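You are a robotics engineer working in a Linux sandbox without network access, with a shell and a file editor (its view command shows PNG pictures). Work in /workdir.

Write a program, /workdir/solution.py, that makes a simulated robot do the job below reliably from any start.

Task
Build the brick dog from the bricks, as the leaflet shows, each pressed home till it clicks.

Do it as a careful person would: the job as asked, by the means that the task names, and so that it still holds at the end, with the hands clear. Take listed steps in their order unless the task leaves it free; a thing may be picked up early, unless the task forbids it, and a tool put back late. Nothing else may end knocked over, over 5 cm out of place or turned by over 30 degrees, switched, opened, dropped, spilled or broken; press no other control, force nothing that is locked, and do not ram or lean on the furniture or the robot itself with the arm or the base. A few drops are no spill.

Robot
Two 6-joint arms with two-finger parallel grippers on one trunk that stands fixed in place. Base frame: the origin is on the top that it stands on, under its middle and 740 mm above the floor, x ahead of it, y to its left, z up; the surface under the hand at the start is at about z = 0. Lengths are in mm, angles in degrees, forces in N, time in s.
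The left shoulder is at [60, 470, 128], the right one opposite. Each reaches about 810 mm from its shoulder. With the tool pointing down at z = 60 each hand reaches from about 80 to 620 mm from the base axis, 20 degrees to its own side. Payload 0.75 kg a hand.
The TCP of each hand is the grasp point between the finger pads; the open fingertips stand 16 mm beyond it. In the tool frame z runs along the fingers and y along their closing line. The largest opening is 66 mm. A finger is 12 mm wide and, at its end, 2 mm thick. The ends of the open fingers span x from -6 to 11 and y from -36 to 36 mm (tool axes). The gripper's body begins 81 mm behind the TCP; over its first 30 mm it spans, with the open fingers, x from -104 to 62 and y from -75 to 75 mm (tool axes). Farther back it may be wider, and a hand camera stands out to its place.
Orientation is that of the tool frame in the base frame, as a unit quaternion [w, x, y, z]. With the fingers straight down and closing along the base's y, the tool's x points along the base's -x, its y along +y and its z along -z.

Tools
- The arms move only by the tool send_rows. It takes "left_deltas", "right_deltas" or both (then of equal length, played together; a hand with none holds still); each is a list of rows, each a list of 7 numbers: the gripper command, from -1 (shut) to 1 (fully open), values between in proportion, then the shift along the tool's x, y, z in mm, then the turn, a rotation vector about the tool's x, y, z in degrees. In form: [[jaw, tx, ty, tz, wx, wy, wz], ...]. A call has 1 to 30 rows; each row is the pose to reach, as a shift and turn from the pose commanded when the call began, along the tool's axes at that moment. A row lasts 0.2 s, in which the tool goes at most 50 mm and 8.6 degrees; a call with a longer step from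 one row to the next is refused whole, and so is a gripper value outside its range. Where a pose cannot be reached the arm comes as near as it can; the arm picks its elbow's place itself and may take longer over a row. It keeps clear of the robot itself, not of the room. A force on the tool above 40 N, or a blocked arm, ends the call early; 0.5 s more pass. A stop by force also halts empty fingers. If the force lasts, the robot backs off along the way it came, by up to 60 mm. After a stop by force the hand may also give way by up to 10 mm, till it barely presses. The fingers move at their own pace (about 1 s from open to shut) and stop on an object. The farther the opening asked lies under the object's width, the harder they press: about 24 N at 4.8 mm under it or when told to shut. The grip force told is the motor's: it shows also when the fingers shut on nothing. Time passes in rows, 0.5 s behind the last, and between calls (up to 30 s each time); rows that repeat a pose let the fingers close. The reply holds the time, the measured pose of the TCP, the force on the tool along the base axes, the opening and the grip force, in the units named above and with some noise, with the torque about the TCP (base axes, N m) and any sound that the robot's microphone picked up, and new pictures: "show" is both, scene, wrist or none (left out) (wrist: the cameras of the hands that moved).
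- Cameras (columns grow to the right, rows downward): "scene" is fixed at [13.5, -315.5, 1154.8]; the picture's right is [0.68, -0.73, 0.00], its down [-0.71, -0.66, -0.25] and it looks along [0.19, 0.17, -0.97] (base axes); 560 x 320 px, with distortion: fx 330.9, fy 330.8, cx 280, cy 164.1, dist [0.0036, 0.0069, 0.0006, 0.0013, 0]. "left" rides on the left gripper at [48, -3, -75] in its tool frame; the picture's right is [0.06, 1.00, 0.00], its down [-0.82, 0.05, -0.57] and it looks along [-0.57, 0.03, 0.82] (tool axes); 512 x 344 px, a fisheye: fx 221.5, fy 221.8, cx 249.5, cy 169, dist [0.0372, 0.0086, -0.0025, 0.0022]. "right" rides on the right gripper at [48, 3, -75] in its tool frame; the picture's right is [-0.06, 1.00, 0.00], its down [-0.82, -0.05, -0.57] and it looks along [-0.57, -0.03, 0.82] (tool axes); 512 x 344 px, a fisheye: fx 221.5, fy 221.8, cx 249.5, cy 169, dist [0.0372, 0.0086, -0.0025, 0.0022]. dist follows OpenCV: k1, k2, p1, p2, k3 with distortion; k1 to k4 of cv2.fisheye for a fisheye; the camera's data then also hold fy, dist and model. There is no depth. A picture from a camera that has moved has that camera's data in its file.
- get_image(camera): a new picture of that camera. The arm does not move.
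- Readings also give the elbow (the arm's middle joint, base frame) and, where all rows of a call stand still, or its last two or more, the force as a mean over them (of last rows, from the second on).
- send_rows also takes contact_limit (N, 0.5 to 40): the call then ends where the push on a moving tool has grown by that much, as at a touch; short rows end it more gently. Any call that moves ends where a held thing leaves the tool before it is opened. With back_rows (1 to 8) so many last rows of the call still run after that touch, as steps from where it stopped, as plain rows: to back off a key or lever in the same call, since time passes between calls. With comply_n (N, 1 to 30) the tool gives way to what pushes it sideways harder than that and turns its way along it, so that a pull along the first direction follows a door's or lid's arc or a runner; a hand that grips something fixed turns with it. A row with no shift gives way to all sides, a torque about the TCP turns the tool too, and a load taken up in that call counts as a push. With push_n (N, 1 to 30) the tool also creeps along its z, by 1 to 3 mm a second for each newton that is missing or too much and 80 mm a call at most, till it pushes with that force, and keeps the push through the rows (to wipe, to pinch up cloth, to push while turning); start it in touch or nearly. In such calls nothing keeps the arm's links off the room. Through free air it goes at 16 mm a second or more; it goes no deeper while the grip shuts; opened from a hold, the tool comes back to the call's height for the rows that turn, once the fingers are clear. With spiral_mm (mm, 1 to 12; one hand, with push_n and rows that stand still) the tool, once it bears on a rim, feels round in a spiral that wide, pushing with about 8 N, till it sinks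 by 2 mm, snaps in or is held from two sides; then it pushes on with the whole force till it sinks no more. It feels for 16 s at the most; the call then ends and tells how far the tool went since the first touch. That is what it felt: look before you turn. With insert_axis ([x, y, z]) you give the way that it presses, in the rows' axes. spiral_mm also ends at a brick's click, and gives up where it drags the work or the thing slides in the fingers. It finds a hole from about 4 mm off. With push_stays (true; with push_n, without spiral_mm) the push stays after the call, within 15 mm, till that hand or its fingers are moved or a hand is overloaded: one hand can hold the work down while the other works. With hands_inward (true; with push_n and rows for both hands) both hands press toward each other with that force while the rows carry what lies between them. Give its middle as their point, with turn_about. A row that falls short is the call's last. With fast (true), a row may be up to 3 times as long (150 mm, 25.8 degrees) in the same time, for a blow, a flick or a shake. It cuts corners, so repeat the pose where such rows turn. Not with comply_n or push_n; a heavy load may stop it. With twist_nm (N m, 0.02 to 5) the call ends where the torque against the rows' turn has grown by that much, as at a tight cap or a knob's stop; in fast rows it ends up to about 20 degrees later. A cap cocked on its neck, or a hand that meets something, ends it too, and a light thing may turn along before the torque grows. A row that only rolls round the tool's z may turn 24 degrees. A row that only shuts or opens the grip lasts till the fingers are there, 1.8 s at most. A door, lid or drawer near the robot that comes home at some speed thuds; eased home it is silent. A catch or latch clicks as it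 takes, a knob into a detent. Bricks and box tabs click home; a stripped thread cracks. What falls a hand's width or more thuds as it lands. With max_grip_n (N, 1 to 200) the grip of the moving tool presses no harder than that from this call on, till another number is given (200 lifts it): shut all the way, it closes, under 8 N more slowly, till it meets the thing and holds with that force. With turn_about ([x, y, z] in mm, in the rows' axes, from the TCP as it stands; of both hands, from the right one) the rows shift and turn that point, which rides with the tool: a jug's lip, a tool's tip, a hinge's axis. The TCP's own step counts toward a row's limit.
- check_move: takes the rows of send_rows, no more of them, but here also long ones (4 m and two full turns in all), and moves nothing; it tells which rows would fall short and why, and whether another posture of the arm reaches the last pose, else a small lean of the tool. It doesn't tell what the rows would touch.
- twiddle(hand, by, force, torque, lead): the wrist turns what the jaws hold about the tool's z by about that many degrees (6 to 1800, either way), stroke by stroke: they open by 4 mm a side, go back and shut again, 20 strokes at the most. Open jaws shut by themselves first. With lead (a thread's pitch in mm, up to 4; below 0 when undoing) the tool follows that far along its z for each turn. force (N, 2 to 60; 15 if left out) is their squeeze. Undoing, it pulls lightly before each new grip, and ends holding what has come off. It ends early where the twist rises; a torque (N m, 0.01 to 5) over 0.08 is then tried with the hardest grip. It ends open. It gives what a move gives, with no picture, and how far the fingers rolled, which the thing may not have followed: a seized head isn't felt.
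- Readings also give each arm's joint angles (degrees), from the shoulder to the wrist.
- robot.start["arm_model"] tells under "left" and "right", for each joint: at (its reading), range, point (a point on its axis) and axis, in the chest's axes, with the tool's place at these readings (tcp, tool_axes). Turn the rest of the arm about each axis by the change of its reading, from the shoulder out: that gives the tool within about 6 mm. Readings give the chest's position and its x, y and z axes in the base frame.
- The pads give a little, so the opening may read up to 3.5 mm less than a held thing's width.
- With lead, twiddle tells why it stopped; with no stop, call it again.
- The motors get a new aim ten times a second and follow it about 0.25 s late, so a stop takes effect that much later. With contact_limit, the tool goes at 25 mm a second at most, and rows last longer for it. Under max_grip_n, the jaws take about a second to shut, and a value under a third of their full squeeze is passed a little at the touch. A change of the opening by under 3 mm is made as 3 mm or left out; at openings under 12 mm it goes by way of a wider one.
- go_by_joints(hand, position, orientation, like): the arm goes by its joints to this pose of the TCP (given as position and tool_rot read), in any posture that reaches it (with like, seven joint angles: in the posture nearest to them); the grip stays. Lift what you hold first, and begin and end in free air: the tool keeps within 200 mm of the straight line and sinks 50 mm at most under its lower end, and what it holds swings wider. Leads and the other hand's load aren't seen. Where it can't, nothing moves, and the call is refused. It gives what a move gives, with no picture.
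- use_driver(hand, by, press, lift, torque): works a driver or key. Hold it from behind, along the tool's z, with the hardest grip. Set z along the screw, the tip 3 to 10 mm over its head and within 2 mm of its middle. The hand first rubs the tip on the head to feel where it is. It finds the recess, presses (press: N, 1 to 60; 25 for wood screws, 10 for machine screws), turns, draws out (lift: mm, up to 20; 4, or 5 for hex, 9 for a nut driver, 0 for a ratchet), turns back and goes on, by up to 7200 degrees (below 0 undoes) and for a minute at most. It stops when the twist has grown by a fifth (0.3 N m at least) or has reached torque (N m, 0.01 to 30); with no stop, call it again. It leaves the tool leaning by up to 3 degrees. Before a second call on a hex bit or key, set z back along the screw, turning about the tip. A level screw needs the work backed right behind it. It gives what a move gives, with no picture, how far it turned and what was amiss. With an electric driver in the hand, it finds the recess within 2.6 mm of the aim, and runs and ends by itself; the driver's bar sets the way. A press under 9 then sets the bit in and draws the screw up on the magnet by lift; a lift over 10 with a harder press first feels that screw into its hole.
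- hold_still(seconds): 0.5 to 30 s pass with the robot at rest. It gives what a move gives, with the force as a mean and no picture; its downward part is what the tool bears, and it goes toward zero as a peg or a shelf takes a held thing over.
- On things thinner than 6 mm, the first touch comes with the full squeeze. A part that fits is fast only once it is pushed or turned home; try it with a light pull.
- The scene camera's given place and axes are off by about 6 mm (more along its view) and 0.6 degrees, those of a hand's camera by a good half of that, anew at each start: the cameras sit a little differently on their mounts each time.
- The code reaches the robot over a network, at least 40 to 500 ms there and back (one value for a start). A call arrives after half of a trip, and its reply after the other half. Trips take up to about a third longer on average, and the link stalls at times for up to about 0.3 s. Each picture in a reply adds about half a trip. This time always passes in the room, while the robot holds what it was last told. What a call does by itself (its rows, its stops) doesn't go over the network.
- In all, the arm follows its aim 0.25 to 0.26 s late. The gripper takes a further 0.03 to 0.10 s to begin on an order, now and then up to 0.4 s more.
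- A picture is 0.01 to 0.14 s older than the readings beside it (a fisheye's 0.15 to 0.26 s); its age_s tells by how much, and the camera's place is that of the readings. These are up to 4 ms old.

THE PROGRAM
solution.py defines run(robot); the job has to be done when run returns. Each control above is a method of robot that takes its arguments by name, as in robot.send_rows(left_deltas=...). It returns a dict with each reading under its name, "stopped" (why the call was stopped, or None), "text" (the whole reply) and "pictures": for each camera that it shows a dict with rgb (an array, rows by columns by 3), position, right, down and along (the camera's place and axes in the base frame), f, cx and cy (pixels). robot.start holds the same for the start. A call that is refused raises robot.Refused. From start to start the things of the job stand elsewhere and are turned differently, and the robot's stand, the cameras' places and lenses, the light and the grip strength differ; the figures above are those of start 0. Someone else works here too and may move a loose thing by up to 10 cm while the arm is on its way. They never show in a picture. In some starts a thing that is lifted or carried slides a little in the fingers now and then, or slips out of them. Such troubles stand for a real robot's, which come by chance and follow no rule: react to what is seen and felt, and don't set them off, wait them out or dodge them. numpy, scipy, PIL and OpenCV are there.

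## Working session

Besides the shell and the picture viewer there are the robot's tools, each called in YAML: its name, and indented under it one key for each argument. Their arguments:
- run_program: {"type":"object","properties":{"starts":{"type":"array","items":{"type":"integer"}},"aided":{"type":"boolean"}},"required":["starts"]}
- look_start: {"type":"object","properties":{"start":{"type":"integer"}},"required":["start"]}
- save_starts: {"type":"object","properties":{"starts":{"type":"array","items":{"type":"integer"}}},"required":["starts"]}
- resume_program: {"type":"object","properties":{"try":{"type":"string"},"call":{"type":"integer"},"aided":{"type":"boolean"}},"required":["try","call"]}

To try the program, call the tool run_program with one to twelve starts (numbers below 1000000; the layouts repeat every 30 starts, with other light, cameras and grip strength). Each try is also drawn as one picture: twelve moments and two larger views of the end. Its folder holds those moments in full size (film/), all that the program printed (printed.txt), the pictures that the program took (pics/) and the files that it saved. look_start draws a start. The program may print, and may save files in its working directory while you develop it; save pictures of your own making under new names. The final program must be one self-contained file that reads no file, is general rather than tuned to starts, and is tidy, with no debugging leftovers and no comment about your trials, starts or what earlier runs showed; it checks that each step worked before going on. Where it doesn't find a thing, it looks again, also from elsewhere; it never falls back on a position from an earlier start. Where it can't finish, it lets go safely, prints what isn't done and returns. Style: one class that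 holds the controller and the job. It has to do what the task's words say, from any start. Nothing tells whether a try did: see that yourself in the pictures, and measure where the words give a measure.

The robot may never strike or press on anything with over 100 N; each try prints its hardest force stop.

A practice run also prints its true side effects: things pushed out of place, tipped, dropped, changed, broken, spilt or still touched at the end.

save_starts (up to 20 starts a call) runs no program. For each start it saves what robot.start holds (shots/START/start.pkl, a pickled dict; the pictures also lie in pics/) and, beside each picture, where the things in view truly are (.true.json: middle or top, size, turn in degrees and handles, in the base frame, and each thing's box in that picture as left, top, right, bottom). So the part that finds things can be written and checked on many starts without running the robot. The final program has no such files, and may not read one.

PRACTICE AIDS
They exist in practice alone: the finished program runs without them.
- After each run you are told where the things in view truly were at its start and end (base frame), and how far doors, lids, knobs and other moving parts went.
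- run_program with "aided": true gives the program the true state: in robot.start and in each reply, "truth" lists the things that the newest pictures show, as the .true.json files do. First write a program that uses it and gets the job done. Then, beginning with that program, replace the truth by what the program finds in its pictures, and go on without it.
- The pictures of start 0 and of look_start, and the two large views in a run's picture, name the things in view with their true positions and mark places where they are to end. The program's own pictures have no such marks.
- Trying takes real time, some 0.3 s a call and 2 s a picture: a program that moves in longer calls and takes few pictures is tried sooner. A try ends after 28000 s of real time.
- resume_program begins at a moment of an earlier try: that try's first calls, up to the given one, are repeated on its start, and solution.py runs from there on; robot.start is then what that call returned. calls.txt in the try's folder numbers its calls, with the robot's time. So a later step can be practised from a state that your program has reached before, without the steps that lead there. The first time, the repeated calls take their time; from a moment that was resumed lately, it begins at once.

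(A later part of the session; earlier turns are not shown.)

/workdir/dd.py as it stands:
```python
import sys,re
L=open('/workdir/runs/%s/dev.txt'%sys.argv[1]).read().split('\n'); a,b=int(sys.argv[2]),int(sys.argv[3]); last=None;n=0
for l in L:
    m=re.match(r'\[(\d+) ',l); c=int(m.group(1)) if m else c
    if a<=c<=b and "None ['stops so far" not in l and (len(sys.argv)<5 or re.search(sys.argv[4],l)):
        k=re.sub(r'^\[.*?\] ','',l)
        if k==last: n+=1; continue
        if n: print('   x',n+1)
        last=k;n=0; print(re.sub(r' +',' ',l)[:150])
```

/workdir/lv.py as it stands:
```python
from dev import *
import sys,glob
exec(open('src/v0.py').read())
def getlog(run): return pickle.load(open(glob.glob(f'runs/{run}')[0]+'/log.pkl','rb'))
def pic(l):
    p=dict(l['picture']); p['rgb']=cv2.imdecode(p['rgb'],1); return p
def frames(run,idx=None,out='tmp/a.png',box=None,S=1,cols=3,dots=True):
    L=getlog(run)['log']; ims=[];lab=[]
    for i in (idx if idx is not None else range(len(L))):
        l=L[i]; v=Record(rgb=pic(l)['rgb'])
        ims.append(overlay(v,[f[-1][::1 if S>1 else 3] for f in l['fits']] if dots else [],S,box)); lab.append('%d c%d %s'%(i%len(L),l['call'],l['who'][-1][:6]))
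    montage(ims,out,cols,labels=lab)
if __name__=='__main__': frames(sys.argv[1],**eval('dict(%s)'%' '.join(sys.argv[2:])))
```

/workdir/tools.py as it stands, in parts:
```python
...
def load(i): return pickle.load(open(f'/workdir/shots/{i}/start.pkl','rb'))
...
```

```bash
cd /workdir && sed -n 331,650p src/j1.py
```

```text
                break
            lead -= miss * [1, 0, 1, 1, 1, 1] / (count + 1.5)
        self.play(arm, list(np.linspace(arm.command, arm.command - height * rise + [0, 0.35, 0, 0, 0, 0], 6)[1:]), show=True)

    # Handling

    def approach(self, plan):
        """Brings the hand over the brick in two looks. Returns whether the brick is still where the plan had it."""
        arm, thing, kind = plan.arm, plan.thing, plan.thing.kind
        for height in (80, 50):
            before = self.pose_of(thing)
            self.travel(arm, self.reach(arm, over(arm.chain.shoulder, before @ plan.way.tool, height), pivot=before[:3, 3]))
            view = self.scan(arm)
            if not any(thing is other for other in self.loose) or thing.kind != kind:
                return False
            if not thing.fresh and not self.sight(arm, view, thing, 2.0):
                self.doubt(thing)
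                return False
            if np.abs(to_twist(inverse(before) @ self.pose_of(thing))).max() > 12:
                return False
        return True

    def doubt(self, thing):
        thing.known, thing.votes = False, {}
        if thing.askew:
            self.forget(thing)
            self.note_fall(thing.kind, self.place_of(thing)[:3, 3], thing.others)

    def pick(self, things, step=None):
        """Goes to the best of the bricks and takes it. Returns the arm, or None if the close look changed the plan."""
        def above(height):
            return over(arm.chain.shoulder, self.pose_of(thing) @ way.tool, height)
        plan = self.plan_pick(things, step)
        arm, thing, way = plan.arm, plan.thing, plan.way
        thing.banned.add((arm.hand, way.key))
        if not self.approach(plan):
            thing.banned.discard((arm.hand, way.key))
            return None
        solids, thin = self.obstacles(thing), shape(thing.kind).height == PLATE
        if self.strain(arm, above(0), way.span, solids) == np.inf:
            return None
        opening = self.roomy_opening(above(0), way.span, solids)
        arm.jaw = jaw_for(opening)
        top = apply(self.pose_of(thing), hull_points(thing.kind))[:, 2].max() - apply(above(0), TIP)[2]
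        self.follow(arm, [self.reach(arm, above(max(top, 16) + 11), arm.q)], 12)
        self.shake_in(arm, above(top + 6.5), show=True)
        before = self.pose_of(thing)
        if not self.sight(arm, self.look(arm), thing) or np.abs(to_twist(inverse(before) @ self.pose_of(thing))).max() > 4 + 4 * thing.askew:
            raise Setback('the %s is not under the fingers' % thing.kind)
        if not self.settle(arm, above(0), (2, 2, 0.8 if thin else 1.5)) and abs(pose_gap(above(0), self.tool(arm))[2]) > 3:
            raise Setback('the fingers do not get down beside the %s' % thing.kind)
        slid = (inverse(self.tool(arm)) @ self.pose_of(thing) - inverse(way.tool))[:3, 3] * [1, 0, 1]
        arm.grip = pose(slid) @ inverse(way.held)
        self.set_jaw(arm, 0)
        if abs(arm.width - way.width + 1) > 4:
            self.set_jaw(arm, opening)
            raise Setback('the fingers missed the %s' % thing.kind)
        self.forget(thing)
        arm.held, thing.width, thing.match, thing.failures = thing, way.width, 0.6, 0
        thing.askew, thing.parts = False, [(shape(thing.kind), UPRIGHT)]
        points, solids = self.load_points(arm), [s for s in solids if s is not TABLE]
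        shifts = [np.array([*radius * direction, 4]) for radius in (3, 6) for direction in COMPASS[::2]]
        self.lift(arm, 30, True, max([4 * UP] + shifts, key=lambda s: min(clearance(solids, pose(s) @ self.tool(arm), points), 4)))
        self.check_grip(arm, self.look(arm))
        return arm

    def release(self, arm, solids, first=25 * UP):
        opening, arm.held = self.roomy_opening(self.tool(arm), arm.held.width, solids), None
        self.set_jaw(arm, opening)
        self.lift(arm, 40, first=first)
        arm.jaw = 1.0

    def put_down(self, arm, step):
        """Puts the held brick on the table, as near upright as can be."""
        def above(height):
            return raised(place @ lie @ inverse(arm.grip), height)
        thing = arm.held
        lie = best_release(thing.kind, arm.grip, thing.width, max(45, 81 - int(12 * thing.failures))).lie
        place = self.free_place(arm, step, lie)
        self.travel(arm, self.reach(arm, above(45)))
        self.check_grip(arm, self.scan(arm))
        solids = self.obstacles()
        if self.strain(arm, above(1), thing.width, solids) == np.inf:
            raise Setback('the place on the table is not free')
        self.follow(arm, [self.reach(arm, above(12), arm.q)], 12)
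        self.settle(arm, above(0), (5, 5, 1.5), 3)
        if lie is UPRIGHT and thing.match > 0.35:
            self.set_place(thing, self.tool(arm) @ arm.grip, 2.0)
            thing.banned = set()
            self.loose.append(thing)
        else:
            self.note_fall(thing.kind, place[:3, 3])
        self.release(arm, solids, 25 * UP if lie is UPRIGHT else -35 * self.tool(arm)[:3, 2])

    def take_stock(self, arm, site, looseness=1.0):
        """Sees the dog and the held brick in one picture. Returns how the brick lies from its site."""
        view = self.look(arm)
        self.check_grip(arm, view)
        self.dog_seen = self.spot_dog(arm, view, looseness)
        return lying_of(arm.held.kind, site, inverse(self.dog.seen @ site) @ self.tool(arm) @ arm.grip)

    def over_site(self, arm, site, height, shift=(0, 0)):
        return self.dog.seen @ pose((*shift, height)) @ site @ inverse(arm.grip)

    def can_set(self, arm, site):
        return is_level(arm.grip) and self.strain(arm, self.over_site(arm, site, 0), arm.held.width, self.obstacles()) < np.inf

    def bring(self, arm, step, site):
        """Brings the held brick close over its site in three looks. Returns whether the plan still holds."""
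        for height in (55, 30, 15):
            if height > 15:
                self.dog.seen = self.place_of(self.dog)
                self.travel(arm, self.reach(arm, self.over_site(arm, site, height, 3 * step.away)))
            elif not self.can_set(arm, site):
                arm.held.failures += 1
                return False
            else:
                if step.away.any():
                    self.shake_in(arm, self.over_site(arm, site, 29, 4 * step.away))
                self.follow(arm, [self.reach(arm, self.over_site(arm, site, height, 4 * step.away), arm.q)], 5, show=True)
            before = self.dog.seen
            self.take_stock(arm, site, 0.1 if height > 15 else 1.0)
            if not self.dog_seen:
                raise Setback('the plate is not where it was')
            if np.abs(to_twist(inverse(before) @ self.dog.seen)).max() > 12:
                return False
        return True

    def seat(self, arm, step, site, lying, clicks, clung):
        """Presses the landed brick if its studs may be in. Returns whether it can be let go."""
        for doubt in (0.8, 0):
            if self.clicks > clicks or not is_engaged(lying, doubt + clung):
                break
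            force = self.press(arm, lying.above + clung, 29 if is_engaged(lying, clung) else 16, 29, step.overhangs)
            lying = lying if self.clicks > clicks else self.take_stock(arm, site)
            if force > 26 or lying.above < 1:
                break
        return self.clicks > clicks or clung > 1 or (is_engaged(lying) and lying.above < step.sunk + clung)

    def attach(self, arm, step, site):
        """Sets the held brick on its studs, presses it and lets go. Where it lands on the studs' tops, it lifts it
        and tries again; where the plate then clings to it and comes up too, it sets both down and presses anew."""
        clicks, bias, clung = self.clicks, np.zeros(2), 0
        for attempt in range(10):
            if not clung:
                if attempt > 7 or (attempt and not self.can_set(arm, site)):
                    break
                aim = 0.7 * COMPASS[7 * attempt % 24] * (attempt > 3) - 0.6 * step.away - bias
                self.touch_down(arm, *(self.over_site(arm, site, STUD_HEIGHT, aim + k * step.away) for k in (0, 3)))
            lying = self.take_stock(arm, site)
            if lying.above < STUD_HEIGHT + 1:
                bias = np.clip(bias + 0.3 * lying.shift, -1, 1)
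            if self.seat(arm, step, site, lying, clicks, clung):
                solids = self.obstacles()
                self.dog.parts.append((shape(step.kind), step.site))
                return self.release(arm, solids)
            landed = arm.q
            self.follow(arm, [self.reach(arm, self.over_site(arm, site, 15, 3 * step.away), arm.q)], 5, show=True)
            self.take_stock(arm, site)
            clung = 0 if self.dog_seen else clung + 1
            if clung:
                self.follow(arm, [landed], 3, show=True)
        arm.held.failures += 2
        raise Setback('the %s does not find its studs' % step.kind)

    def standing(self, arm, step):
        """How the piece of a step lies on the dog, or None if it isn't there."""
        view = self.look(arm)
        self.dog_seen = self.spot_dog(arm, view, 1.0)
        if not self.dog_seen:
            raise Setback('the plate is not where it was')
        T = inverse(view.camera) @ self.dog.seen @ step.site
        covers = finger_covers(inverse(arm.mount @ T), arm.width)
        covers += [(s, inverse(step.site) @ place) for s, place in self.dog.parts[1:] if place is not step.site]
        fits = [fit_edges(view, T @ pose(shift), [(shape(step.kind), UPRIGHT)], covers, (2, 2, 3, 2, 2, 2))
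                for shift in ((0, 0, 0), (0, 0, 3), (2, 0, 0), (-2, 0, 0), (0, 2, 0), (0, -2, 0))]
        fit = max(fits, key=lambda fit: fit.match)
        _, share = colour_share(view, fit.T, step.kind, covers, [shape(step.kind).colour])
        return lying_of(step.kind, step.site, inverse(T) @ fit.T) if fit.match > 0.33 and share > 0.4 else None

    def push_home(self, step):
        """Pushes with the fingertips on a piece that has not clicked, or on the head after its joint has popped.
        A piece that stands flush after several hard pushes is home, though its click was not heard."""
        def cost(option):
            arm, tool = option
            return self.strain(arm, raised(self.place_of(self.dog) @ tool, 3), opening - 8, solids) - 40 * (-1 - tool[2, 2])
        necks = [other for other in self.steps[:step.number + 1] if other.on_neck]
        pushed = necks[-1] if necks and self.pops and step.pushes % 2 == 0 else step
        (tools, opening), solids = pushing_poses(pushed), self.obstacles()
        arm, tool = min(product(self.arms, tools), key=cost)
        self.travel(arm, self.reach(arm, raised(self.place_of(self.dog) @ tool, 30)))
        lying, before = self.standing(arm, pushed), self.place_of(self.dog)
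        engaged = lying and (is_engaged(lying, 5) if self.pops else is_engaged(lying, 1 - step.pushes / 2) and lying.aside < 2)
        if pushed is step and not engaged and not step.is_on:
            self.dog.parts.pop()
            step.pushes, last = 0, before @ step.site @ (lying.gap if lying else pose(STUD_HEIGHT * UP))
            self.note_fall(step.kind, last[:3, 3], places=[last])
            raise Setback('the %s has come off again' % step.kind)
        arm.jaw = jaw_for(opening)
        target, above = self.dog.seen @ tool, max(lying.above, 0) if lying else 1.0
        self.follow(arm, [self.reach(arm, raised(target, 15), arm.q)], 5)
        self.touch_down(arm, raised(target, above), raised(target, above))
        if not self.is_done(step):
            self.press(arm, above + 1, 38, 38)
        step.pushes, step.is_on = step.pushes + 1, False
        if lying and lying.above < 0.8 and lying.aside < 1.2 and step.pushes > (4 if self.pops else 2):
            self.joints = step.number + 1
        self.lift(arm, 30)
        arm.jaw = 1.0

    # The job

    def make_room(self, step):
        """Moves aside a brick that would be too hard to grasp once the dog beside it has grown. Returns whether it did."""
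        for thing in self.loose:
            uses = [later for later in self.steps[step.number + 1:] if thing.known and later.kind == thing.kind]
            if not uses or thing.looks > 5 or self.gap_to(thing, self.place_of(self.dog)[:3, 3]) > 200:
                continue
            now, then = (self.best_pick(thing, self.obstacles(thing, self.steps[step.number:end]))
                         for end in (step.number, min(step.number + 1, uses[-1].number)))
            if now and (then is None or then.cost > now.cost + 3):
                thing.looks += 2
                arm = self.pick([thing])
                if arm:
                    self.put_down(arm, uses[-1])
                return True
        return False

    def deliver(self, arm, step):
        """Builds the held brick in if it is the step's and the grip suits, or else puts it down."""
        thing, solids = arm.held, self.obstacles()
        thing.failures += 2 * (thing.match < 0.35)
        if thing.kind == step.kind and thing.failures < 2 and is_level(arm.grip):
            cost, site = self.best_site(arm, step, inverse(arm.grip), thing.width, solids)
            if cost < self.allowance(step, solids) + 1:
                if self.bring(arm, step, site):
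                    self.attach(arm, step, site)
                return
        self.put_down(arm, next((later for later in self.steps[step.number:] if later.kind == thing.kind), step))
        step.relays += thing.kind == step.kind

    def advance(self, step):
        """Does the next thing that the step needs."""
        arm = next((arm for arm in self.arms if arm.held), None)
        askew = [thing for thing in self.loose if thing.askew]
        if not self.dog_seen:
            self.find_dog(arm and [arm])
        elif arm:
            self.deliver(arm, step)
        elif self.fallen:
            self.hunt()
        elif len(self.dog.parts) > step.number + 1:
            self.push_home(step)
        elif askew:
            self.pick(askew, step if askew[0].kind == step.kind else None)
        elif not self.make_room(step):
            self.pick(self.find(step.kind), step)

    def choose_direction(self):
        """The plate is the same either way round: the dog faces the way that is easier to build."""
        totals = []
        for _ in range(2):
            self.state[self.dog.slots[2]] += 180
            totals.append(sum(min(20, self.easiest(step, self.obstacles(later=self.steps[:step.number]))) for step in self.steps))
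        self.state[self.dog.slots[2]] += 180 * (totals[0] < totals[1])

    def persist(self, action, finished, what):
        """Repeats an action until something holds, getting the hands clear after each setback."""
        troubled = False
        for _ in range(MOST_ATTEMPTS):
            try:
                for arm in self.arms if troubled else ():
                    self.withdraw(arm)
                if finished():
                    return
                troubled = False
                action()
            except (Setback, self.robot.Refused) as trouble:
                self.report(trouble)
                troubled = True
                for thing in filter(None, (arm.held for arm in self.arms)):
                    thing.failures += 0.5
        if not finished():
            raise Defeat('gave up on ' + what)

    def is_done(self, step):
        return len(self.dog.parts) > step.number + 1 and self.joints > step.number

    def build(self):
        self.persist(self.find_dog, lambda: self.dog_seen, 'finding the plate')
        self.choose_direction()
        for step in self.steps:
            self.joints, self.pops = step.number, 0
            self.persist(lambda: self.advance(step), lambda: self.is_done(step), 'the ' + step.kind)

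    def clear_away(self):
        """Puts down what a hand still holds and parks both arms."""
        for arm in self.arms:
            self.withdraw(arm)
            if arm.held:
                self.put_down(arm, self.steps[len(self.dog.parts) - 1])
        for arm in self.arms:
            self.park(arm)

    def report(self, trouble):
        print('Trying again:', trouble)

    def work(self):
        try:
            self.build()
            print('The dog is built, and every piece has been pressed home.')
        except Defeat as defeat:
            missing = self.steps[min(self.joints, len(self.dog.parts) - 1) if self.dog else 0:]
            print('Not finished: %s. Not on yet: %s.' % (defeat, ', '.join(step.kind for step in missing)))
        try:
            self.persist(self.clear_away, lambda: all(arm.parked for arm in self.arms), 'parking the arms')
        except Defeat as defeat:
            print('Not finished: %s.' % defeat)
```

```bash
cd /workdir && cat src/g0.py src/p0.py src/z0.py
```

```text
# The hand's shape, obstacles and grasps

TIP = np.array([3.0, 0.0, 16.0])
BODY_BOXES = (((-35, 35), (-78, 78), (-110, -68)), ((35, 64), (-14, 14), (-100, -62)),
              ((-118, -30), (-28, 28), (-160, -85)), ((-40, 40), (-40, 40), (-245, -110)))
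LEAFLET_LEAN, POLE, RAIL_HEIGHT, RAIL_DEPTH = 21.0, 27.0, 182.0, 68.0

def jaw_for(width):
    return float(np.clip(2 * width / OPENING - 1, -1, 1))

def down(x, y, z, yaw):
    return pose((x, y, z), turn(z=yaw) @ DOWN)

def raised(T, lift):
    return pose((0, 0, lift)) @ T

def over(shoulder, tool, height):
    """A pose so far above another; near the arm's base also farther out, as far as the fingers can slide that way."""
    out, along = (tool[:3, 3] - shoulder) * [1, 1, 0], unit(np.cross(tool[:3, 1], UP))
    return pose(height * (UP + 0.7 * (np.linalg.norm(out) < 175) * np.sign(along @ out) * along)) @ tool

def turned_about(T, pivot, rotation):
    return pose(pivot, rotation) @ pose(-np.asarray(pivot)) @ T

def box_surface(spans, spacing):
    axes = [np.linspace(low, high, int((high - low) / spacing) + 2) for low, high in spans]
    points = np.stack(np.meshgrid(*axes), -1).reshape(-1, 3)
    return points[np.isclose(points[..., None], np.array(spans)).any((1, 2))]

@lru_cache(None)
def brick_points(kind):
    s = shape(kind)
    return s.corners if s.form == 'round' else box_surface([*np.c_[-s.half, s.half], (0, s.height)], 11)

@lru_cache(None)
def hand_parts():
    corners = np.array(FINGER_HULLS[0])
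    tip, root = corners[[0, 1, 3, 2]], corners[[5, 4, 7, 6]]
    rims = [tip + (root - tip) * s for s in np.linspace(0, 1.1, 13) ** 1.5]
    finger = np.vstack([rim + (np.roll(rim, 1, 0) - rim) * s for rim in rims for s in (0, 1 / 3, 2 / 3)])
    return finger, np.vstack([box_surface(spans, 22) for spans in BODY_BOXES])

def hand_points(width):
    finger, body = hand_parts()
    finger = finger + [0, width / 2, 0]
    return np.vstack([finger, finger * [1, -1, 1], body])

def solid(place, half, top, rounding=0.0):
    """An upright box with rounded sides that reaches down without end."""
    return Record(back=inverse(place), half=np.array(half, float), top=top, rounding=rounding)

TABLE = solid(UPRIGHT, (3000, 3000), -1)

def part_solids(s, place):
    if place[2, 2] < 0.99:
        points = apply(place, hull_points(s.kind))
        centre, size, yaw = cv2.minAreaRect(points[:, :2].astype(np.float32))
        return [solid(flat(*centre, 0, yaw), np.array(size) / 2, points[:, 2].max())]
    rounding = s.half[0] if s.form == 'round' else 0.0
    studs = solid(place @ pose(s.studs.mean(0)), np.ptp(s.studs[:, :2], axis=0) / 2 + STUD_RADIUS, STUD_HEIGHT, STUD_RADIUS)
    return [solid(place, s.half, s.height, rounding), studs]

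def leaflet_solid(x, y_from, y_to):
    foot = pose((x - 3, (y_from + y_to) / 2, 0), turn(y=LEAFLET_LEAN))
    return solid(foot @ pose((100, 0, 0)), (100, (y_to - y_from) / 2 + 5), 300)

def wall_solids(x, y):
    """The walls beyond the table's corner, each with its rail that juts out over the table."""
    faces = [pose((x, y, RAIL_HEIGHT), turn(z=yaw) @ turn(y=-90)) for yaw in (0, -90)]
    return [body for face in faces for body in (solid(face, (3000, 3000), 25), solid(face, (35, 3000), RAIL_DEPTH))]

def distances(solids, points):
    """Signed distance from each solid to each point."""
    back = np.array([s.back for s in solids])
    rounding, top = np.array([[s.rounding, s.top] for s in solids]).T[..., None]
    local = points @ back[:, :3, :3].transpose(0, 2, 1) + back[:, None, :3, 3]
    x, y = np.moveaxis(np.abs(local[..., :2]) - np.array([s.half for s in solids])[:, None], -1, 0) + rounding
    side = np.hypot(np.maximum(x, 0), np.maximum(y, 0)) + np.minimum(np.maximum(x, y), 0) - rounding
    above = local[..., 2] - top
    return np.hypot(np.maximum(side, 0), np.maximum(above, 0)) + np.minimum(np.maximum(side, above), 0)

def rooms(solids, tool, points):
    """Room between each solid and points that ride on the tool; those far from the fingertips need more."""
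    return (distances(solids, apply(tool, points)) - 0.05 * np.clip(TIP[2] - points[:, 2], 0, 120)).min(1)

def clearance(solids, tool, points):
    return float(rooms(solids, tool, points).min())

@lru_cache(None)
def grasps(kind):
    """Ways to hold an upright brick, the most upright first. Only from the level ones can it be set on studs."""
    s, ways = shape(kind), []
    skews = (0,) if s.form == 'round' else (0, 24, -24)
    for yaw, skew in product(range(0, 360, 15 if s.form == 'round' else 90), skews):
        across = 1 if yaw % 180 == 0 or s.form == 'round' else 0
        width = 2 * s.half[across]
        span = width + (7 + 0.1 * width) * bool(skew)
        if span > 50 or (s.form == 'slope' and across == 0):
            continue
        for pitch, roll in product(range(-48, 49, 8), (0, 5, -5, 10, -10)):
            dip = 5.6 * abs(np.sin(np.radians(pitch))) + width / 2 * abs(np.sin(np.radians(roll)))
            height = 7.5 + 0.5 * dip if s.height == BRICK else 2.0 + 0.7 * dip
            if height > s.height - (2.2 if roll else 1.4):
                continue
            nearer = np.clip((abs(pitch) - 24) / 3, 0, s.half[1 - across] - 7.9) * np.sign(pitch) * (s.form == 'box')
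            centre = pose((-5.5 if s.form == 'slope' else 0, 0, height + 3)) @ down(0, 0, 0, yaw) @ pose((-nearer, 0, 0))
            tool, held = (centre @ pose(rotation=turn(z=-k * skew) @ turn(y=pitch) @ turn(x=k * roll)) @ pose(3 * UP - TIP)
                          for k in (1, 0))
            cost = (pitch / 12) ** 2 + abs(roll) * 0.8 + (width > 40) + 0.5 * (yaw % 90 != 0) + (width < 20) + 7 * bool(skew)
            ways.append(Record(tool=tool, held=held, width=width, span=span, cost=cost, level=roll == skew == 0 and abs(pitch) < 36,
                               key=(yaw, skew, pitch, roll)))
    return sorted(ways, key=lambda way: way.cost)

def is_level(grip):
    """Whether a brick sits in the fingers so that it can be set on studs."""
    return grip[2, 2] < -0.79 and abs(grip[1, 2]) < 0.07

def landing_cost(kind, up, drop=0.0):
    """How far from upright a brick ends that is let go over the table with this direction of its own pointing up.
    One that lands on its side with energy to spare may roll on to its studs."""
    s = shape(kind)
    normals, points = s.planes[:, :3], hull_points(kind) - mass_centre(kind)
    heights = (points @ normals.T).max(0)
    downs = -unit(up + 0.25 * np.vstack([np.eye(3), -np.eye(3)]))
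    faces = (downs @ normals.T / heights).argmax(1)
    cost, height = 10 * (1 + normals[faces, 2]), heights[faces]
    spare, barrier = drop - (points @ up).min() - height, np.hypot(height, s.height - mass_centre(kind)[2]) - height
    return float(np.mean(cost + (cost > 1) * (20 - cost) * np.clip((spare + 0.1) / barrier / 3, 0, 0.8)))

def best_release(kind, grip, width, most=81):
    """The pose over the table in which to let go of a held brick so that it ends as near upright as the hand allows."""
    hand, options = apply(inverse(grip), hand_points(width + 10)), []
    margins = 0.05 * np.clip(TIP[2] - hand_points(width + 10)[:, 2], 0, 120) - 0.5
    if (hand[:, 2] - margins).min() > -1:
        return Record(lie=UPRIGHT, cost=0.0)
    for pitch, roll in [(p, 0) for p in range(-most, most + 1, 3)] + [(0, r) for r in range(-60, 61, 6) if r]:
        lie = resting(kind, DOWN @ turn(y=pitch, x=roll) @ grip[:3, :3])
        drop = max(0, (margins - apply(lie, hand)[:, 2]).max())
        cost = landing_cost(kind, lie[2, :3], drop) + (drop / 12) ** 2 + (pitch / 70) ** 2 + (roll / 40) ** 2
        options.append(Record(lie=raised(lie, drop), cost=cost))
    return min(options, key=lambda option: option.cost)

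@lru_cache(64)
def righting_grasps(kind, up):
    """Ways to hold a brick that has fallen over; first those from which the hand can turn it farthest back."""
    s, points, up, ways = shape(kind), hull_points(kind), unit(np.array(up)), []
    axes = {'box': np.eye(3), 'slope': np.eye(3)[1:], 'round': np.vstack([np.c_[COMPASS[:12], np.zeros(12)], UP])}[s.form]
    middle = np.array([-6.5 if s.form == 'slope' else 0, 0, s.height / 2])
    for (index, axis), sign, pitch, aside in product(enumerate(axes), (1, -1), range(-48, 49, 8), (0, 1)[:1 + (s.form == 'box')]):
        along = points @ axis
        if np.ptp(along) > 50 or abs(axis @ up) > (0.14 if s.form == 'round' and not axis[2] else 0.5):
            continue
        across, ahead = sign * axis, -unit(up - (up @ axis) * axis)
        forth = np.cross(across, ahead)
        rotation = np.c_[forth, across, ahead] @ turn(y=pitch)
        centre = middle + axis * ((along.min() + along.max()) / 2 - middle @ axis)
        centre = centre - forth * aside * np.sign(pitch) * np.clip(np.ptp(points @ forth) / 2 - 9, 0, 20)
        lowest = (points @ up).min() + 2 + 4 * abs(np.sin(np.radians(pitch)))
        centre = centre + up * max(0, lowest - (centre + 3 * rotation[:, 2]) @ up)
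        tool = pose(centre, rotation) @ pose(3 * UP - TIP)
        cost = best_release(kind, inverse(tool), np.ptp(along)).cost + (pitch / 40) ** 2 + 0.3 * aside
        ways.append(Record(tool=tool, held=tool, width=np.ptp(along), span=np.ptp(along) + 2, cost=2 * cost, level=False,
                           key=(index, sign, pitch, aside)))
    return sorted(ways, key=lambda way: way.cost)

# The leaflet

LEAFLET = (  # piece; its middle in studs from the plate's middle, toward the nose and to the side; its level in plates; its turn
    ('white 2x4', -4, 0, 1, 90), ('white 2x4', 2, 0, 1, 90), ('red round', 5, 0, 1, 0),
    ('orange 2x2', -4, 0, 4, 0), ('orange 2x2', 2, 0, 4, 0),
    ('white 2x8', -1, 0, 7, 0),
    ('orange 2x3', 1.5, 0, 10, 0), ('black 2x3', -1.5, 0, 10, 0), ('orange 2x2', -4, 0, 10, 0),
    ('blue plate', 1.5, 0, 13, 0), ('orange slope', -4, 0, 13, 0),
    ('white 2x4', 2, 0, 14, 0), ('white 1x2', -4.5, 0, 16, 0),
    ('orange 2x4', 1, 0, 17, 90), ('black round', 3, 0, 17, 0),
    ('orange 2x2', 1, 0, 20, 0),
    ('black slope', 1, -2, 20, -90), ('black slope', 1, 2, 20, 90),
)

def leaflet_steps():
    """The steps, each with the direction that leads away from a piece already beside it, and with the height
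    over its seat to which the piece must have sunk to be let go without a click."""
    steps = []
    for number, (kind, x, y, level, yaw) in enumerate(LEAFLET):
        step = Record(number=number, kind=kind, site=flat(x * PITCH, y * PITCH, level * PLATE, yaw), away=np.zeros(2),
                      on_neck=x == 1 and y == 0, overhangs=y != 0, relays=0, pushes=0, is_on=False)
        step.sunk = 1.0 if step.overhangs else 3.2 if len(shape(kind).studs) > 4 else 2.0
        for other in steps:
            offset = step.site[:3, 3] - other.site[:3, 3]
            span = sum(np.abs(s.site[:2, :2]) @ shape(s.kind).half for s in (step, other))
            if offset[2] == 0 and (np.abs(offset[:2]) < span + 1).all():
                step.away = unit(offset[:2])
        steps.append(step)
    return steps

def lying_of(kind, site, gap):
    """How a piece lies that is off its site by gap: at worst aside, and on average shifted and above."""
    studs = shape(kind).studs * [1, 1, 0]
    moved = apply(gap, studs) - studs
    return Record(aside=np.linalg.norm(moved[:, :2], axis=1).max(), shift=site[:2, :2] @ moved[:, :2].mean(0),
                  above=moved[:, 2].mean(), gap=gap)

def is_engaged(lying, doubt=0.0):
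    """The deeper a piece has sunk, the surer it is that its studs are in."""
    return lying.aside < doubt + np.interp(lying.above, (2.3, 3.3, 4.0, 4.6, 5.2), (2.5, 1.0, 0.5, 0.4, 0))

def pushing_poses(step):
    """Poses with the fingertips on two rows of studs, and their opening. An ear alone would lever the head off,
    so there the second finger bears on the far side of the head."""
    x, y, z = shape(step.kind).studs.mean(0) + UP * STUD_HEIGHT
    x, turned, opening = (x - PITCH, 90, 2 * PITCH - 2) if step.overhangs else (x, 0, PITCH - 2)
    return [step.site @ down(x, y, z, turned + yaw) @ pose(rotation=turn(y=pitch)) @ pose(-TIP)
            for pitch in (0, 8, -8, 16, -16, 24, -24) for yaw in (0, 180)], opening

def run(robot):
    BrickDog(robot).work()
```

```bash
cd /workdir && export OMP_NUM_THREADS=1 OPENBLAS_NUM_THREADS=1 && python t37.py 041_start71 362 2>&1 | head -40; python dd.py 041_start71 330 470 "SETB|STRAY|moved|TOP|rejected|UNSEEN|CONFIRM|plan|DONE" | cut -c1-200 | head -50; cat t37.py snap.py
```

```text
snap 362
feet [(np.float64(532.6619876299646), np.float64(-278.654296925726), np.float64(185.73570119370385)), (np.float64(534.9191156559584), np.float64(667.6565779667828), np.float64(1120.6394360261022))] walls [array([ 745., -690.,  182.])]
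white 2x4 True [336.5  19.6 -84. ] 0.96 0 0
black round True [ 254.2 -313.9  -30.7] 1.08 0 0
white 1x2 True [224.5  75.  -79. ] 1.28 0 0
black slope True [391.3 129.7 108.3] 1.15 0 0
orange 2x2 True [478.8  94.5   2.2] 0.78 0 0
blue plate True [ 605.4 -304.3  -48.5] 1.59 7 0
white 1x2 False [338.1 484.7   0. ] 0.65 0 0
white 1x2 False [263.8 485.    0. ] 0.68 0 0
orange 2x4 True [495.2 238.3  -0.3] 0.59 0 0
orange slope True [416.4 284.5 -90.7] 0.88 0 0
black slope True [115.8 346.9 -95.4] 0.68 0 0
white 1x2 False [503.6 481.2   0. ] 0.56 0 0
white 1x2 False [418.1 480.4   0. ] 0.63 0 0
white 1x2 False [518.5 563.3   0. ] 0.49 0 0
white 1x2 False [263.4 598.    0. ] 0.56 0 0
white 1x2 False [418.5 596.4   0. ] 0.54 0 0
white 1x2 False [348.7 622.3   0. ] 0.58 0 0
white 1x2 False [ -64.8 -231.1    0. ] 0.0 1 0
[342 716] DONE 8 orange 2x2 pushes 0 pops 0 asks 48
[346 732] SETBACK there is no way to grasp the blue plate
   x 2
[347 735] plan black 2x3 [ 602.31 -306.8 -48.36] right cost 25.8/25.0 (90, 0, -48, -10) 
[356 768] SETBACK the fingers do not get down beside the black 2x3
[359 784] SETBACK there is no way to grasp the blue plate
from snap import *
np.set_printoptions(suppress=True,precision=1,linewidth=160)
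J=snap(sys.argv[1],int(sys.argv[2]))
print('feet',J.feet,'walls',[inverse(w.back)[:3,3] for w in J.walls][:1])
for t in J.loose: print(t.kind,t.known,J.state[t.slots],round(t.detail,2),t.looks,len(t.banned))
from lv import *
import core,sys,zlib,types
from core import *
class U(pickle.Unpickler):
    def find_class(self,m,n):
        return getattr(core,n) if hasattr(core,n) and not m.startswith(('numpy','scipy','builtins','types')) else super().find_class(m,n)
def snap(run,call):
    import io
    S=pickle.load(open('/workdir/runs/%s/snaps.pkl'%run,'rb')); c=max(k for k in S if k<=call)
    n,d=U(io.BytesIO(zlib.decompress(S[c]))).load(); J=BrickDog.__new__(BrickDog); J.__dict__.update(d); J.allowed=lambda *a:True; print('snap',c); return J
```

View /workdir/tmp/a.png

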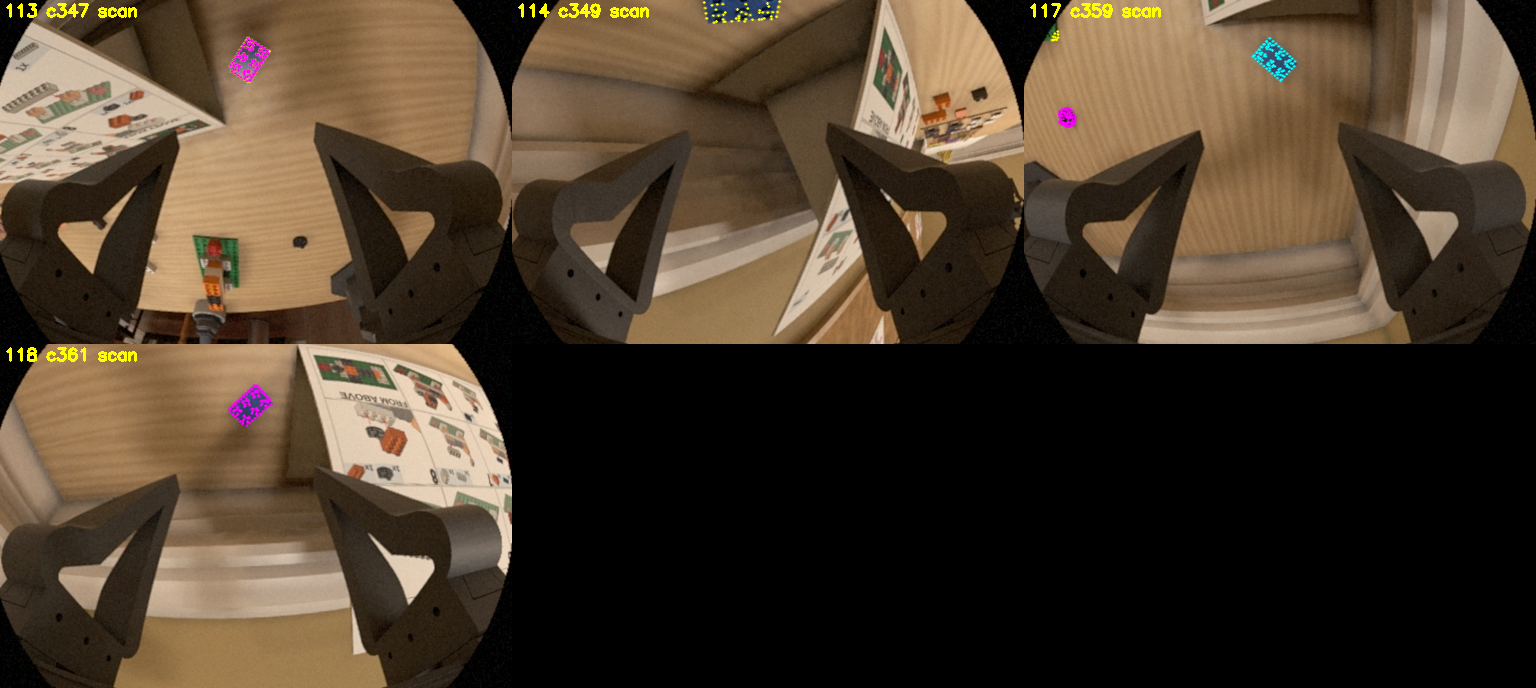

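```bash
cd /workdir && export OMP_NUM_THREADS=1 OPENBLAS_NUM_THREADS=1 && ls shots/11 shots/11/pics; python - <<'E'
import json,glob
for f in sorted(glob.glob('shots/11/pics/*.true.json')):
    d=json.load(open(f))
    d=d if isinstance(d,list) else d.get('things',d)
    for t in d:
        s=json.dumps(t)
        if 'blue' in s or 'leaf' in s.lower(): print(f,s[:300])
E
python dd.py 041_start71 0 345 "blue" | cut -c1-200 | head; ls runs/041_start71; cat runs/041_start71/printed.txt | tail -5
```

```text
shots/11:
pics
start.pkl

shots/11/pics:
000_left.json
000_left.png
000_left.true.json
000_right.json
000_right.png
000_right.true.json
000_scene.json
000_scene.png
000_scene.true.json
shots/11/pics/000_left.true.json {"name": "blue two-by-three building plate", "centre": [610.0, -303.0, 5.0], "size": [48.0, 32.0, 11.0], "yaw": 132.0, "tilt": 0, "foot_top_z": [0.0, 11.0]}
shots/11/pics/000_right.true.json {"name": "blue two-by-three building plate", "centre": [610.0, -303.0, 5.0], "size": [48.0, 32.0, 11.0], "yaw": 132.0, "tilt": 0, "foot_top_z": [0.0, 11.0], "box": [164, 212, 181, 230]}
shots/11/pics/000_scene.true.json {"name": "blue two-by-three building plate", "centre": [610.0, -303.0, 5.0], "size": [48.0, 32.0, 11.0], "yaw": 132.0, "tilt": 0, "foot_top_z": [0.0, 11.0], "box": [403, 126, 423, 139]}
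calls.txt
dev.txt
film
film.png
log.pkl
pics
printed.txt
snaps.pkl
solution.py
Not finished: gave up on the blue plate. Not on yet: blue plate, orange slope, white 2x4, white 1x2, orange 2x4, black round, orange 2x2, black slope, black slope.
parts 9 joints 9 clicks 9 t 948.5 cpu 89
```

```bash
cd /workdir && cat src/dev_tail.py; cat mock.py | head -120
```

```text
import pickle, time, traceback, base64, zlib
np.set_printoptions(suppress=True, precision=2, linewidth=160)
def brief(r):
    return [l[:230] for l in r['text'].split('\n') if not l.startswith(('left_','right_','chest','t:','truth','right joints','left joints','stops so far'))]
OUT=open('dev.txt','w'); RESUME=None
class Counting:
    def __init__(self,robot): self.r=robot; self.n=0; self.asks=0; self.start=robot.start; self.Refused=robot.Refused
    def __getattr__(self,name):
        def f(**k):
            self.n+=1; self.asks+=name=='check_move'
            return getattr(self.r,name)(**k)
        return f
class Dev(BrickDog):
    def __init__(self, robot):
        self.log=[]; self.hov=[]; self.landings=[]; self.t=0; self.forces=[]; self.snaps={}; robot=Counting(robot); self.robot=robot
        if RESUME:
            robot.n,d=pickle.loads(zlib.decompress(base64.b64decode(RESUME))); self.__dict__.update(d); self.pictures={}; self.reply={}
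        else: super().__init__(robot)
    @property
    def calls(self): return self.robot.n
    def say(self,*a): print('[%d %.0f]'%(self.calls,self.t),*a,file=OUT,flush=True)
    def read(self, reply):
        super().read(reply); self.t=reply['t']; self.reply=reply
        b=brief(reply)
        if self.calls>0 and (b and (b!=['heard: click'] or not any(f.name=='press' for f in traceback.extract_stack()[-7:])) or reply['stopped']): self.say('  reply',b,*([(a.hand,self.tool(a)[:3,3],self.tool(a)[:3,2],self.tool(a)[:3,0]) for a in self.arms if not a.parked] if reply['stopped'] else ()))
    def listen(self,reply):
        if 'left_position' not in reply and 'heard' in reply.get('text',''): self.say('  SIDE reply',reply['text'][-200:])
        return super().listen(reply)
    def advance(self,step):
        self.snaps[self.calls]=zlib.compress(pickle.dumps((self.calls,{k:v for k,v in self.__dict__.items() if k not in('robot','log','hov','landings','snaps','pictures','reply')})))
        super().advance(step)
    def build(self):
        if not RESUME: return super().build()
        first=min(self.joints,len(self.dog.parts)-1)
        for step in self.steps[first:]:
            if step.number>first: self.joints,self.pops=step.number,0
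            self.persist(lambda: self.advance(step), lambda: self.is_done(step), 'the ' + step.kind)
    def is_done(self,step):
        r=super().is_done(step)
        if r: self.say('DONE',step.number,step.kind,'pushes',step.pushes,'pops',self.pops,'asks',self.robot.asks)
        return r
    def look(self, arm):
        if arm.hand not in self.pictures:
            self.pictures[arm.hand]=self.listen(self.robot.get_image(camera=arm.hand))['pictures'][arm.hand]
        p=dict(self.pictures[arm.hand]); v=super().look(arm)
        p['rgb']=cv2.imencode('.png',p['rgb'])[1]
        self.log.append(dict(picture=p,camera=v.camera.copy(),hand=arm.hand,q=arm.q.copy(),tool=self.tool(arm),mount=arm.mount,width=arm.width,t=self.t,call=self.calls,fits=[],
                             held=arm.held and arm.held.kind,grip=getattr(arm,'grip',None),who=[f.name for f in traceback.extract_stack()[-5:-1]],foot=self.foot(),
                             fallen=self.fallen and self.fallen.kind,dog=self.dog and (self.place_of(self.dog),len(self.dog.parts)),truth=self.reply.get('truth')))
        return v
    def measure(self, arm, view, thing, T, slack=None):
        f=super().measure(arm, view, thing, T, slack)
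        self.log[-1]['fits'].append((thing.kind,f.match,f.count,f.T,f.uv.astype(np.float32))); return f
    def update(self, arm, view, thing, fit):
        before=self.state[thing.slots].copy(); ok=super().update(arm, view, thing, fit)
        self.log[-1]['camera']=view.camera.copy()
        if not ok: self.say('  rejected',thing.kind,round(fit.match,2),fit.count,to_twist(inverse(self.place_of(thing))@view.camera@fit.T))
        elif thing is self.dog and np.abs(before-self.state[thing.slots]).max()>5: self.say('  dog moved',before,self.state[thing.slots])
        return ok
    def has_strayed(self,arm,q):
        g=pose_gap(forward(arm.chain,q)[0],arm.reading); r=super().has_strayed(arm,q)
        if np.linalg.norm(g[:3])>12 or np.linalg.norm(g[3:])>2: self.say('  STRAY',r,g,traceback.extract_stack()[-3].name)
        return r
    def report(self,trouble): self.say('SETBACK',trouble)
    def check_grip(self,arm,view):
        g=arm.grip; f=super().check_grip(arm,view); d=to_twist(arm.grip@inverse(g)); d[:3]=arm.grip[:3,3]-g[:3,3]
        self.log[-1]['fits'].append(('held',f.match,f.count,f.T,f.uv.astype(np.float32)))
        if np.abs(d).max()>1.2 or f.match<.45: self.say('  grip %.2f %d'%(f.match,f.count),d)
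        return f
    def take_stock(self,arm,site,looseness=1.0):
        l=super().take_stock(arm,site,looseness)
        if not self.dog_seen: self.say('  UNSEEN dog',[(f[0],round(f[1],2),f[2]) for f in self.log[-1]['fits']])
        if self.landings and self.landings[-1]['call']==self.calls: self.landings[-1].update(shift=self.dog.seen[:2,:2]@l.shift,above=l.above,aside=l.aside,after=self.dog.seen)
        if l.above<9: self.say('  lying aside %.2f above %.2f'%(l.aside,l.above),to_twist(l.gap),'F',arm.push,'n',getattr(self,'tries',0),'m %.2f %.2f'%(self.log[-1]['fits'][0][1],self.log[-1]['fits'][-1][1]))
        return l
    def press(self,arm,*a):
        self.forces=[]; z=self.tool(arm)[2,3]; c=self.joints; r=super().press(arm,*a)
        self.say('  press',' '.join('%.0f/%.1f%s'%(f,z-h,s) for f,h,s in self.forces)); return r
    def play(self,arm,path,show=False):
        r=super().play(arm,path,show); self.hov.append((arm.q.copy(),arm.command.copy(),arm.push)); self.forces=self.forces[-40:]+[(arm.push,float(self.tool(arm)[2,3]),''.join(re.findall('heard:(.*)',self.reply['text'])))]; return r
    def touch_down(self,arm,target,beside):
        c=self.calls; self.hov=[]; super().touch_down(arm,target,beside); self.tries=self.calls-c-1
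        g=self.joints_for(arm,target,arm.q); J=forward(arm.chain,g)[1]
        self.landings.append(dict(call=self.calls,hand=arm.hand,goal=g,J=J,qs=self.hov[:],target=target,tool=self.tool(arm),held=bool(arm.held),seen=self.dog.seen))
    def plan_pick(self,things,step=None):
        p=super().plan_pick(things,step); T=self.pose_of(p.thing)@p.way.tool
        self.say('plan',p.thing.kind,self.state[p.thing.slots],p.arm.hand,'cost %.1f/%.1f'%(p.cost,p.way.cost),p.way.key,'ASKEW %s'%self.pose_of(p.thing)[2] if p.thing.askew else ''); return p
    def put_down(self,arm,step):
        r=best_release(arm.held.kind,arm.grip,arm.held.width); self.say('put down',arm.held.kind,'' if r.lie is UPRIGHT else ('FLIP',r.lie[2],round(r.cost,1)))
        super().put_down(arm,step); self.say('  at',self.tool(arm)[:3,3])
    def look_at(self,centre,heights,twist=0,arms=None): self.say('look at',centre[:2],round(heights[0])); return super().look_at(centre,heights,twist,arms)
    def survey(self):
        super().survey(); self.say('SURVEYED known',sum(t.known for t in self.loose),'unknown',sum(not t.known for t in self.loose),'foot',np.round(self.foot() or 0))
    def standing(self,arm,step):
        l=super().standing(arm,step); self.say('TOP PRESS',step.number,'standing',l and to_twist(l.gap)); return l
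    def spot_fallen(self,view,near,radius):
        G=super().spot_fallen(view,near,radius); g=max(G,key=lambda g:g.score,default=None)
        if g: self.log[-1]['fits'].append(('FALLEN',g.fit.match,g.fit.count,g.fit.T,g.fit.uv.astype(np.float32)))
        self.say('  fallen?',len(G),*((middle_of(g),g.place[2],round(g.fit.match,2),round(g.score,1)) if g else ())); return G
    def confirm(self,guess):
        g=super().confirm(guess); self.say('CONFIRM',middle_of(guess),middle_of(g),g.place[2],g.leans,'%.1f %.2f'%(g.worth,g.match),'' if g.worth>4 and g.match>.44 else 'NO'); return g
    def is_gone(self,view,thing):
        g=super().is_gone(view,thing)
        if g and thing.known: self.say('  gone',thing.kind,self.state[thing.slots],thing.noticed)
        return g
    def settle(self,arm,target,tolerance,tries=4):
        c=self.calls; r=super().settle(arm,target,tolerance,tries)
        if not r: self.say('  settle',r,self.calls-c,pose_gap(target,self.tool(arm)),self.reply[arm.hand+'_wrist_force'],self.reply[arm.hand+'_torque'],arm.lead)
        return r
    def inventory(self):
        return [(t.kind,t.known,self.state[t.slots].round(1).tolist(),round(t.detail,2),{k:round(v,2) for k,v in t.votes.items()}) for t in self.loose]
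    def save(self):
        pickle.dump(dict(log=self.log,landings=self.landings,loose=self.inventory(),dog=self.dog and self.state[self.dog.slots]),open('log.pkl','wb'))
        pickle.dump(self.snaps,open('snaps.pkl','wb'))

def run(robot):
    J=Dev(robot); t0=time.process_time()
    try: J.work()
    except Exception: J.say(traceback.format_exc())
    finally: J.save()
    print('parts',J.dog and len(J.dog.parts)-1,'joints',J.joints,'clicks',J.clicks,'t',J.t,'cpu %.0f'%(time.process_time()-t0))
"""kinematic mock: planner logic only"""
from dev import *
from core import *
import sys,traceback
from multiprocessing import Pool
class Refused(Exception): pass
class Mock(BrickDog):
    def __init__(self,i,seed):
        self.out=[]; self.rng=np.random.default_rng(seed*100+i); self.seed=seed; self.calls=0; self.worst=(99,''); self.asks=0; self.puts=0
        super().__init__(Record(start=load(i),Refused=Refused))
        for k,c,y in truth(i):
            if k=='base': self.dog=self.new_thing('base',flat(c[0],c[1],0,y))
            else: self.add(k,flat(c[0],c[1],0,y))
        x,y0,y1=pickle.load(open('/workdir/tmp/feet.pkl','rb'))[i%30]; m=max(0,420-(y1-y0))
        for k in (.5,.8,.2,1,0):
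            self.feet=[(x,y0-m*k,y1+m*(1-k))]
            if min(distances([leaflet_solid(*self.feet[0])],apply(self.place_of(t),brick_points(t.kind))).min() for t in self.loose)>8: break
        self.walls=wall_solids(x+200,-630 if i%2 or i==14 else min(-630,self.feet[0][1]-415,min(self.state[t.slots[1]] for t in self.loose)-160))
        self.walls=wall_solids(x+200,min(inverse(self.walls[0].back)[1,3],min(self.state[t.slots[1]] for t in self.loose)-160))
        for need in [s.kind for s in self.steps]:
            if sum(t.kind==need for t in self.loose)<sum(s.kind==need for s in self.steps):
                t=self.add(need,flat(300,-100,0,0)); self.shove(t,260,18)
        if seed:
            for t in self.rng.choice(len(self.loose),4): self.shove(self.loose[t],100,5)
            if seed>1: self.shove(self.dog,100,5)
        for a in self.arms: self.state[a.slots]=self.rng.normal(0,ARM_SPREAD*.6); a.exact=True
        self.dog_seen=True
    def add(self,k,P):
        t=self.new_thing(k,P); t.known=True; t.detail=1; self.loose.append(t); return t
    def shove(self,t,r,gap):
        P=self.place_of(t)
        for _ in range(300):
            Q=pose((*self.rng.uniform(-r,r,2)*.75,0))@P@flat(0,0,0,self.rng.uniform(-30,30))
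            S=[b for o in self.loose+[self.dog] if o is not t for b in self.solids_of(o)]+self.fixtures()[1:]
            d=min(np.linalg.norm((Q[:3,3]-a.chain.shoulder)[:2]) for a in self.arms)
            if distances(S,apply(Q,brick_points(t.kind))).min()>gap and Q[0,3]>60 and 122<d<(560 if t is self.dog else 620): self.set_place(t,Q); return
    def say(self,*a): self.out.append(' '.join(map(str,a)))
    def report(self,t): self.say('SETBACK',len(self.dog.parts)-1,t)
    def play(self,arm,path,show=False):
        self.calls+=1; who=[f.name for f in traceback.extract_stack()[-4:-1]]
        if 'go' in who:
            S,P=self.obstacles(),self.load_points(arm)
            c=min(distances(S,apply(self.tool(arm,q-resting_lead(arm.chain,q)),P)).min() for q in path)
            if c<self.worst[0]: self.worst=(round(float(c),1),len(self.dog.parts)-1)
        e=min(self.elbow_room(arm,q) for q in path)
        if e<-8: self.say('ELBOW',who[-2:],round(e))
        m=min(self.spare(arm,q) for q in path)
        if m<-3: self.say('BODY',who[-2:],round(m))
        arm.command=path[-1].copy(); arm.parked=False
        arm.q=arm.command-resting_lead(arm.chain,arm.command,-1)
        arm.reading=forward(arm.chain,arm.q)[0]
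        if arm.jaw>-.99: arm.width=(arm.jaw+1)*33
        elif not arm.held: arm.width=self.way.width-1
        return True
    def plan_pick(self,things,step=None):
        p=super().plan_pick(things,step); self.way=p.way; return p
    def spare(self,arm,q):
        T=forward(arm.chain,q)[0]; inward=(arm.chain.shoulder-T[:3,3])*[1,1,0]; r=np.linalg.norm(inward); u=inward/r
        if r>215: return 99
        off=np.degrees(np.arcsin(min(1,abs(T[:3,1]@u)))); pitch=np.degrees(np.arcsin(T[:3,2]@u))
        tab=np.array([[[200,160,120,112,108],[200,160,140,128,124],[205,168,160,148,140],[215,185,175,165,160]],[[170,124,124,124,128],[175,140,136,136,140],[185,156,148,144,144],[200,170,165,160,160]],[[160,120,124,124,120],[165,132,132,132,132],[175,140,140,140,140],[190,160,160,160,160]]],float)
        from scipy.interpolate import interpn
        return r-interpn(([12,60,95],[0,25,45,90],[-24,0,16,32,48]),tab,np.clip([T[2,3],off,pitch],[12,0,-24],[95,90,48]))[0]
    def allowed(self,arm,T,heights=(0,)):
        inward=(arm.chain.shoulder-T[:3,3])*[1,1,0]
        for h in heights if np.linalg.norm(inward)<215 else ():
            self.asks+=1; q=self.joints_for(arm,pose(3*unit(inward))@over(arm.chain.shoulder,T,h))
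            if q is None or self.spare(arm,q)<0: return False
        return True
    def look(self,arm): return None
    def synchronise(self,arm): arm.exact=True
    def scan(self,arm):
        for t in self.loose: t.fresh=True
        self.dog_seen=True
    def sight(self,*a): return True
    def spot_dog(self,*a): self.dog.seen=self.place_of(self.dog); return True
    def check_grip(self,arm,view):
        if self.seed and self.rng.random()<.1: arm.grip=turned_about(arm.grip,TIP-3*UP,turn(y=self.rng.normal(0,3)))
    def touch_down(self,arm,target,beside):
        goal,start=(self.joints_for(arm,T,arm.q) for T in (target,beside))
        if goal is None or start is None: raise Setback('the site is out of reach')
        self.play(arm,[goal+resting_lead(arm.chain,goal,-1)])
    def press(self,arm,above,first,most,gently=False):
        if most>30 or self.rng.random()<.6:
            if most<30 or self.rng.random()<.7: self.joints+=1; self.sounds+=1
            if gently and self.rng.random()<.5: self.joints-=1; self.pops+=1
        else: self.play(arm,[arm.command+[0,.0,0,0,0,0]])
        return 28
    def standing(self,arm,step): self.spot_dog(); return Record(aside=0,above=0)
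    def take_stock(self,arm,site,looseness=1):
        l=super().take_stock(arm,site); l.above=min(l.above,3); return l
    def put_down(self,arm,step): self.puts+=1; super().put_down(arm,step)
    def hunt(self): f=self.fallen; self.fallen=None; self.say('HUNT',f.kind); self.add(f.kind,flat(*f.point,0))
    def find_dog(self,arms=None): self.dog_seen=True
    def work(self):
        try: self.build(); self.clear_away()
        except Exception as e: self.say('FAILED',traceback.format_exc()[-600:] if not isinstance(e,Defeat) else e)
def one(a):
    t=time.process_time(); J=Mock(*a); J.work(); o=[]
    for l in J.out:
        if o and o[-1][0]==l: o[-1][1]+=1
        else: o.append([l,1])
    return '%s puts %d asks %d worst %s cpu %.0f %s'%(a,J.puts,J.asks,J.worst,time.process_time()-t,'; '.join('%s x%d'%tuple(x) for x in o)[-700:])
if __name__=='__main__':
    for o in Pool(2).imap(one,[(i,s) for s in eval(sys.argv[2]) for i in eval(sys.argv[1])]): print(o.replace('\n',' ')[:230],flush=True)
```

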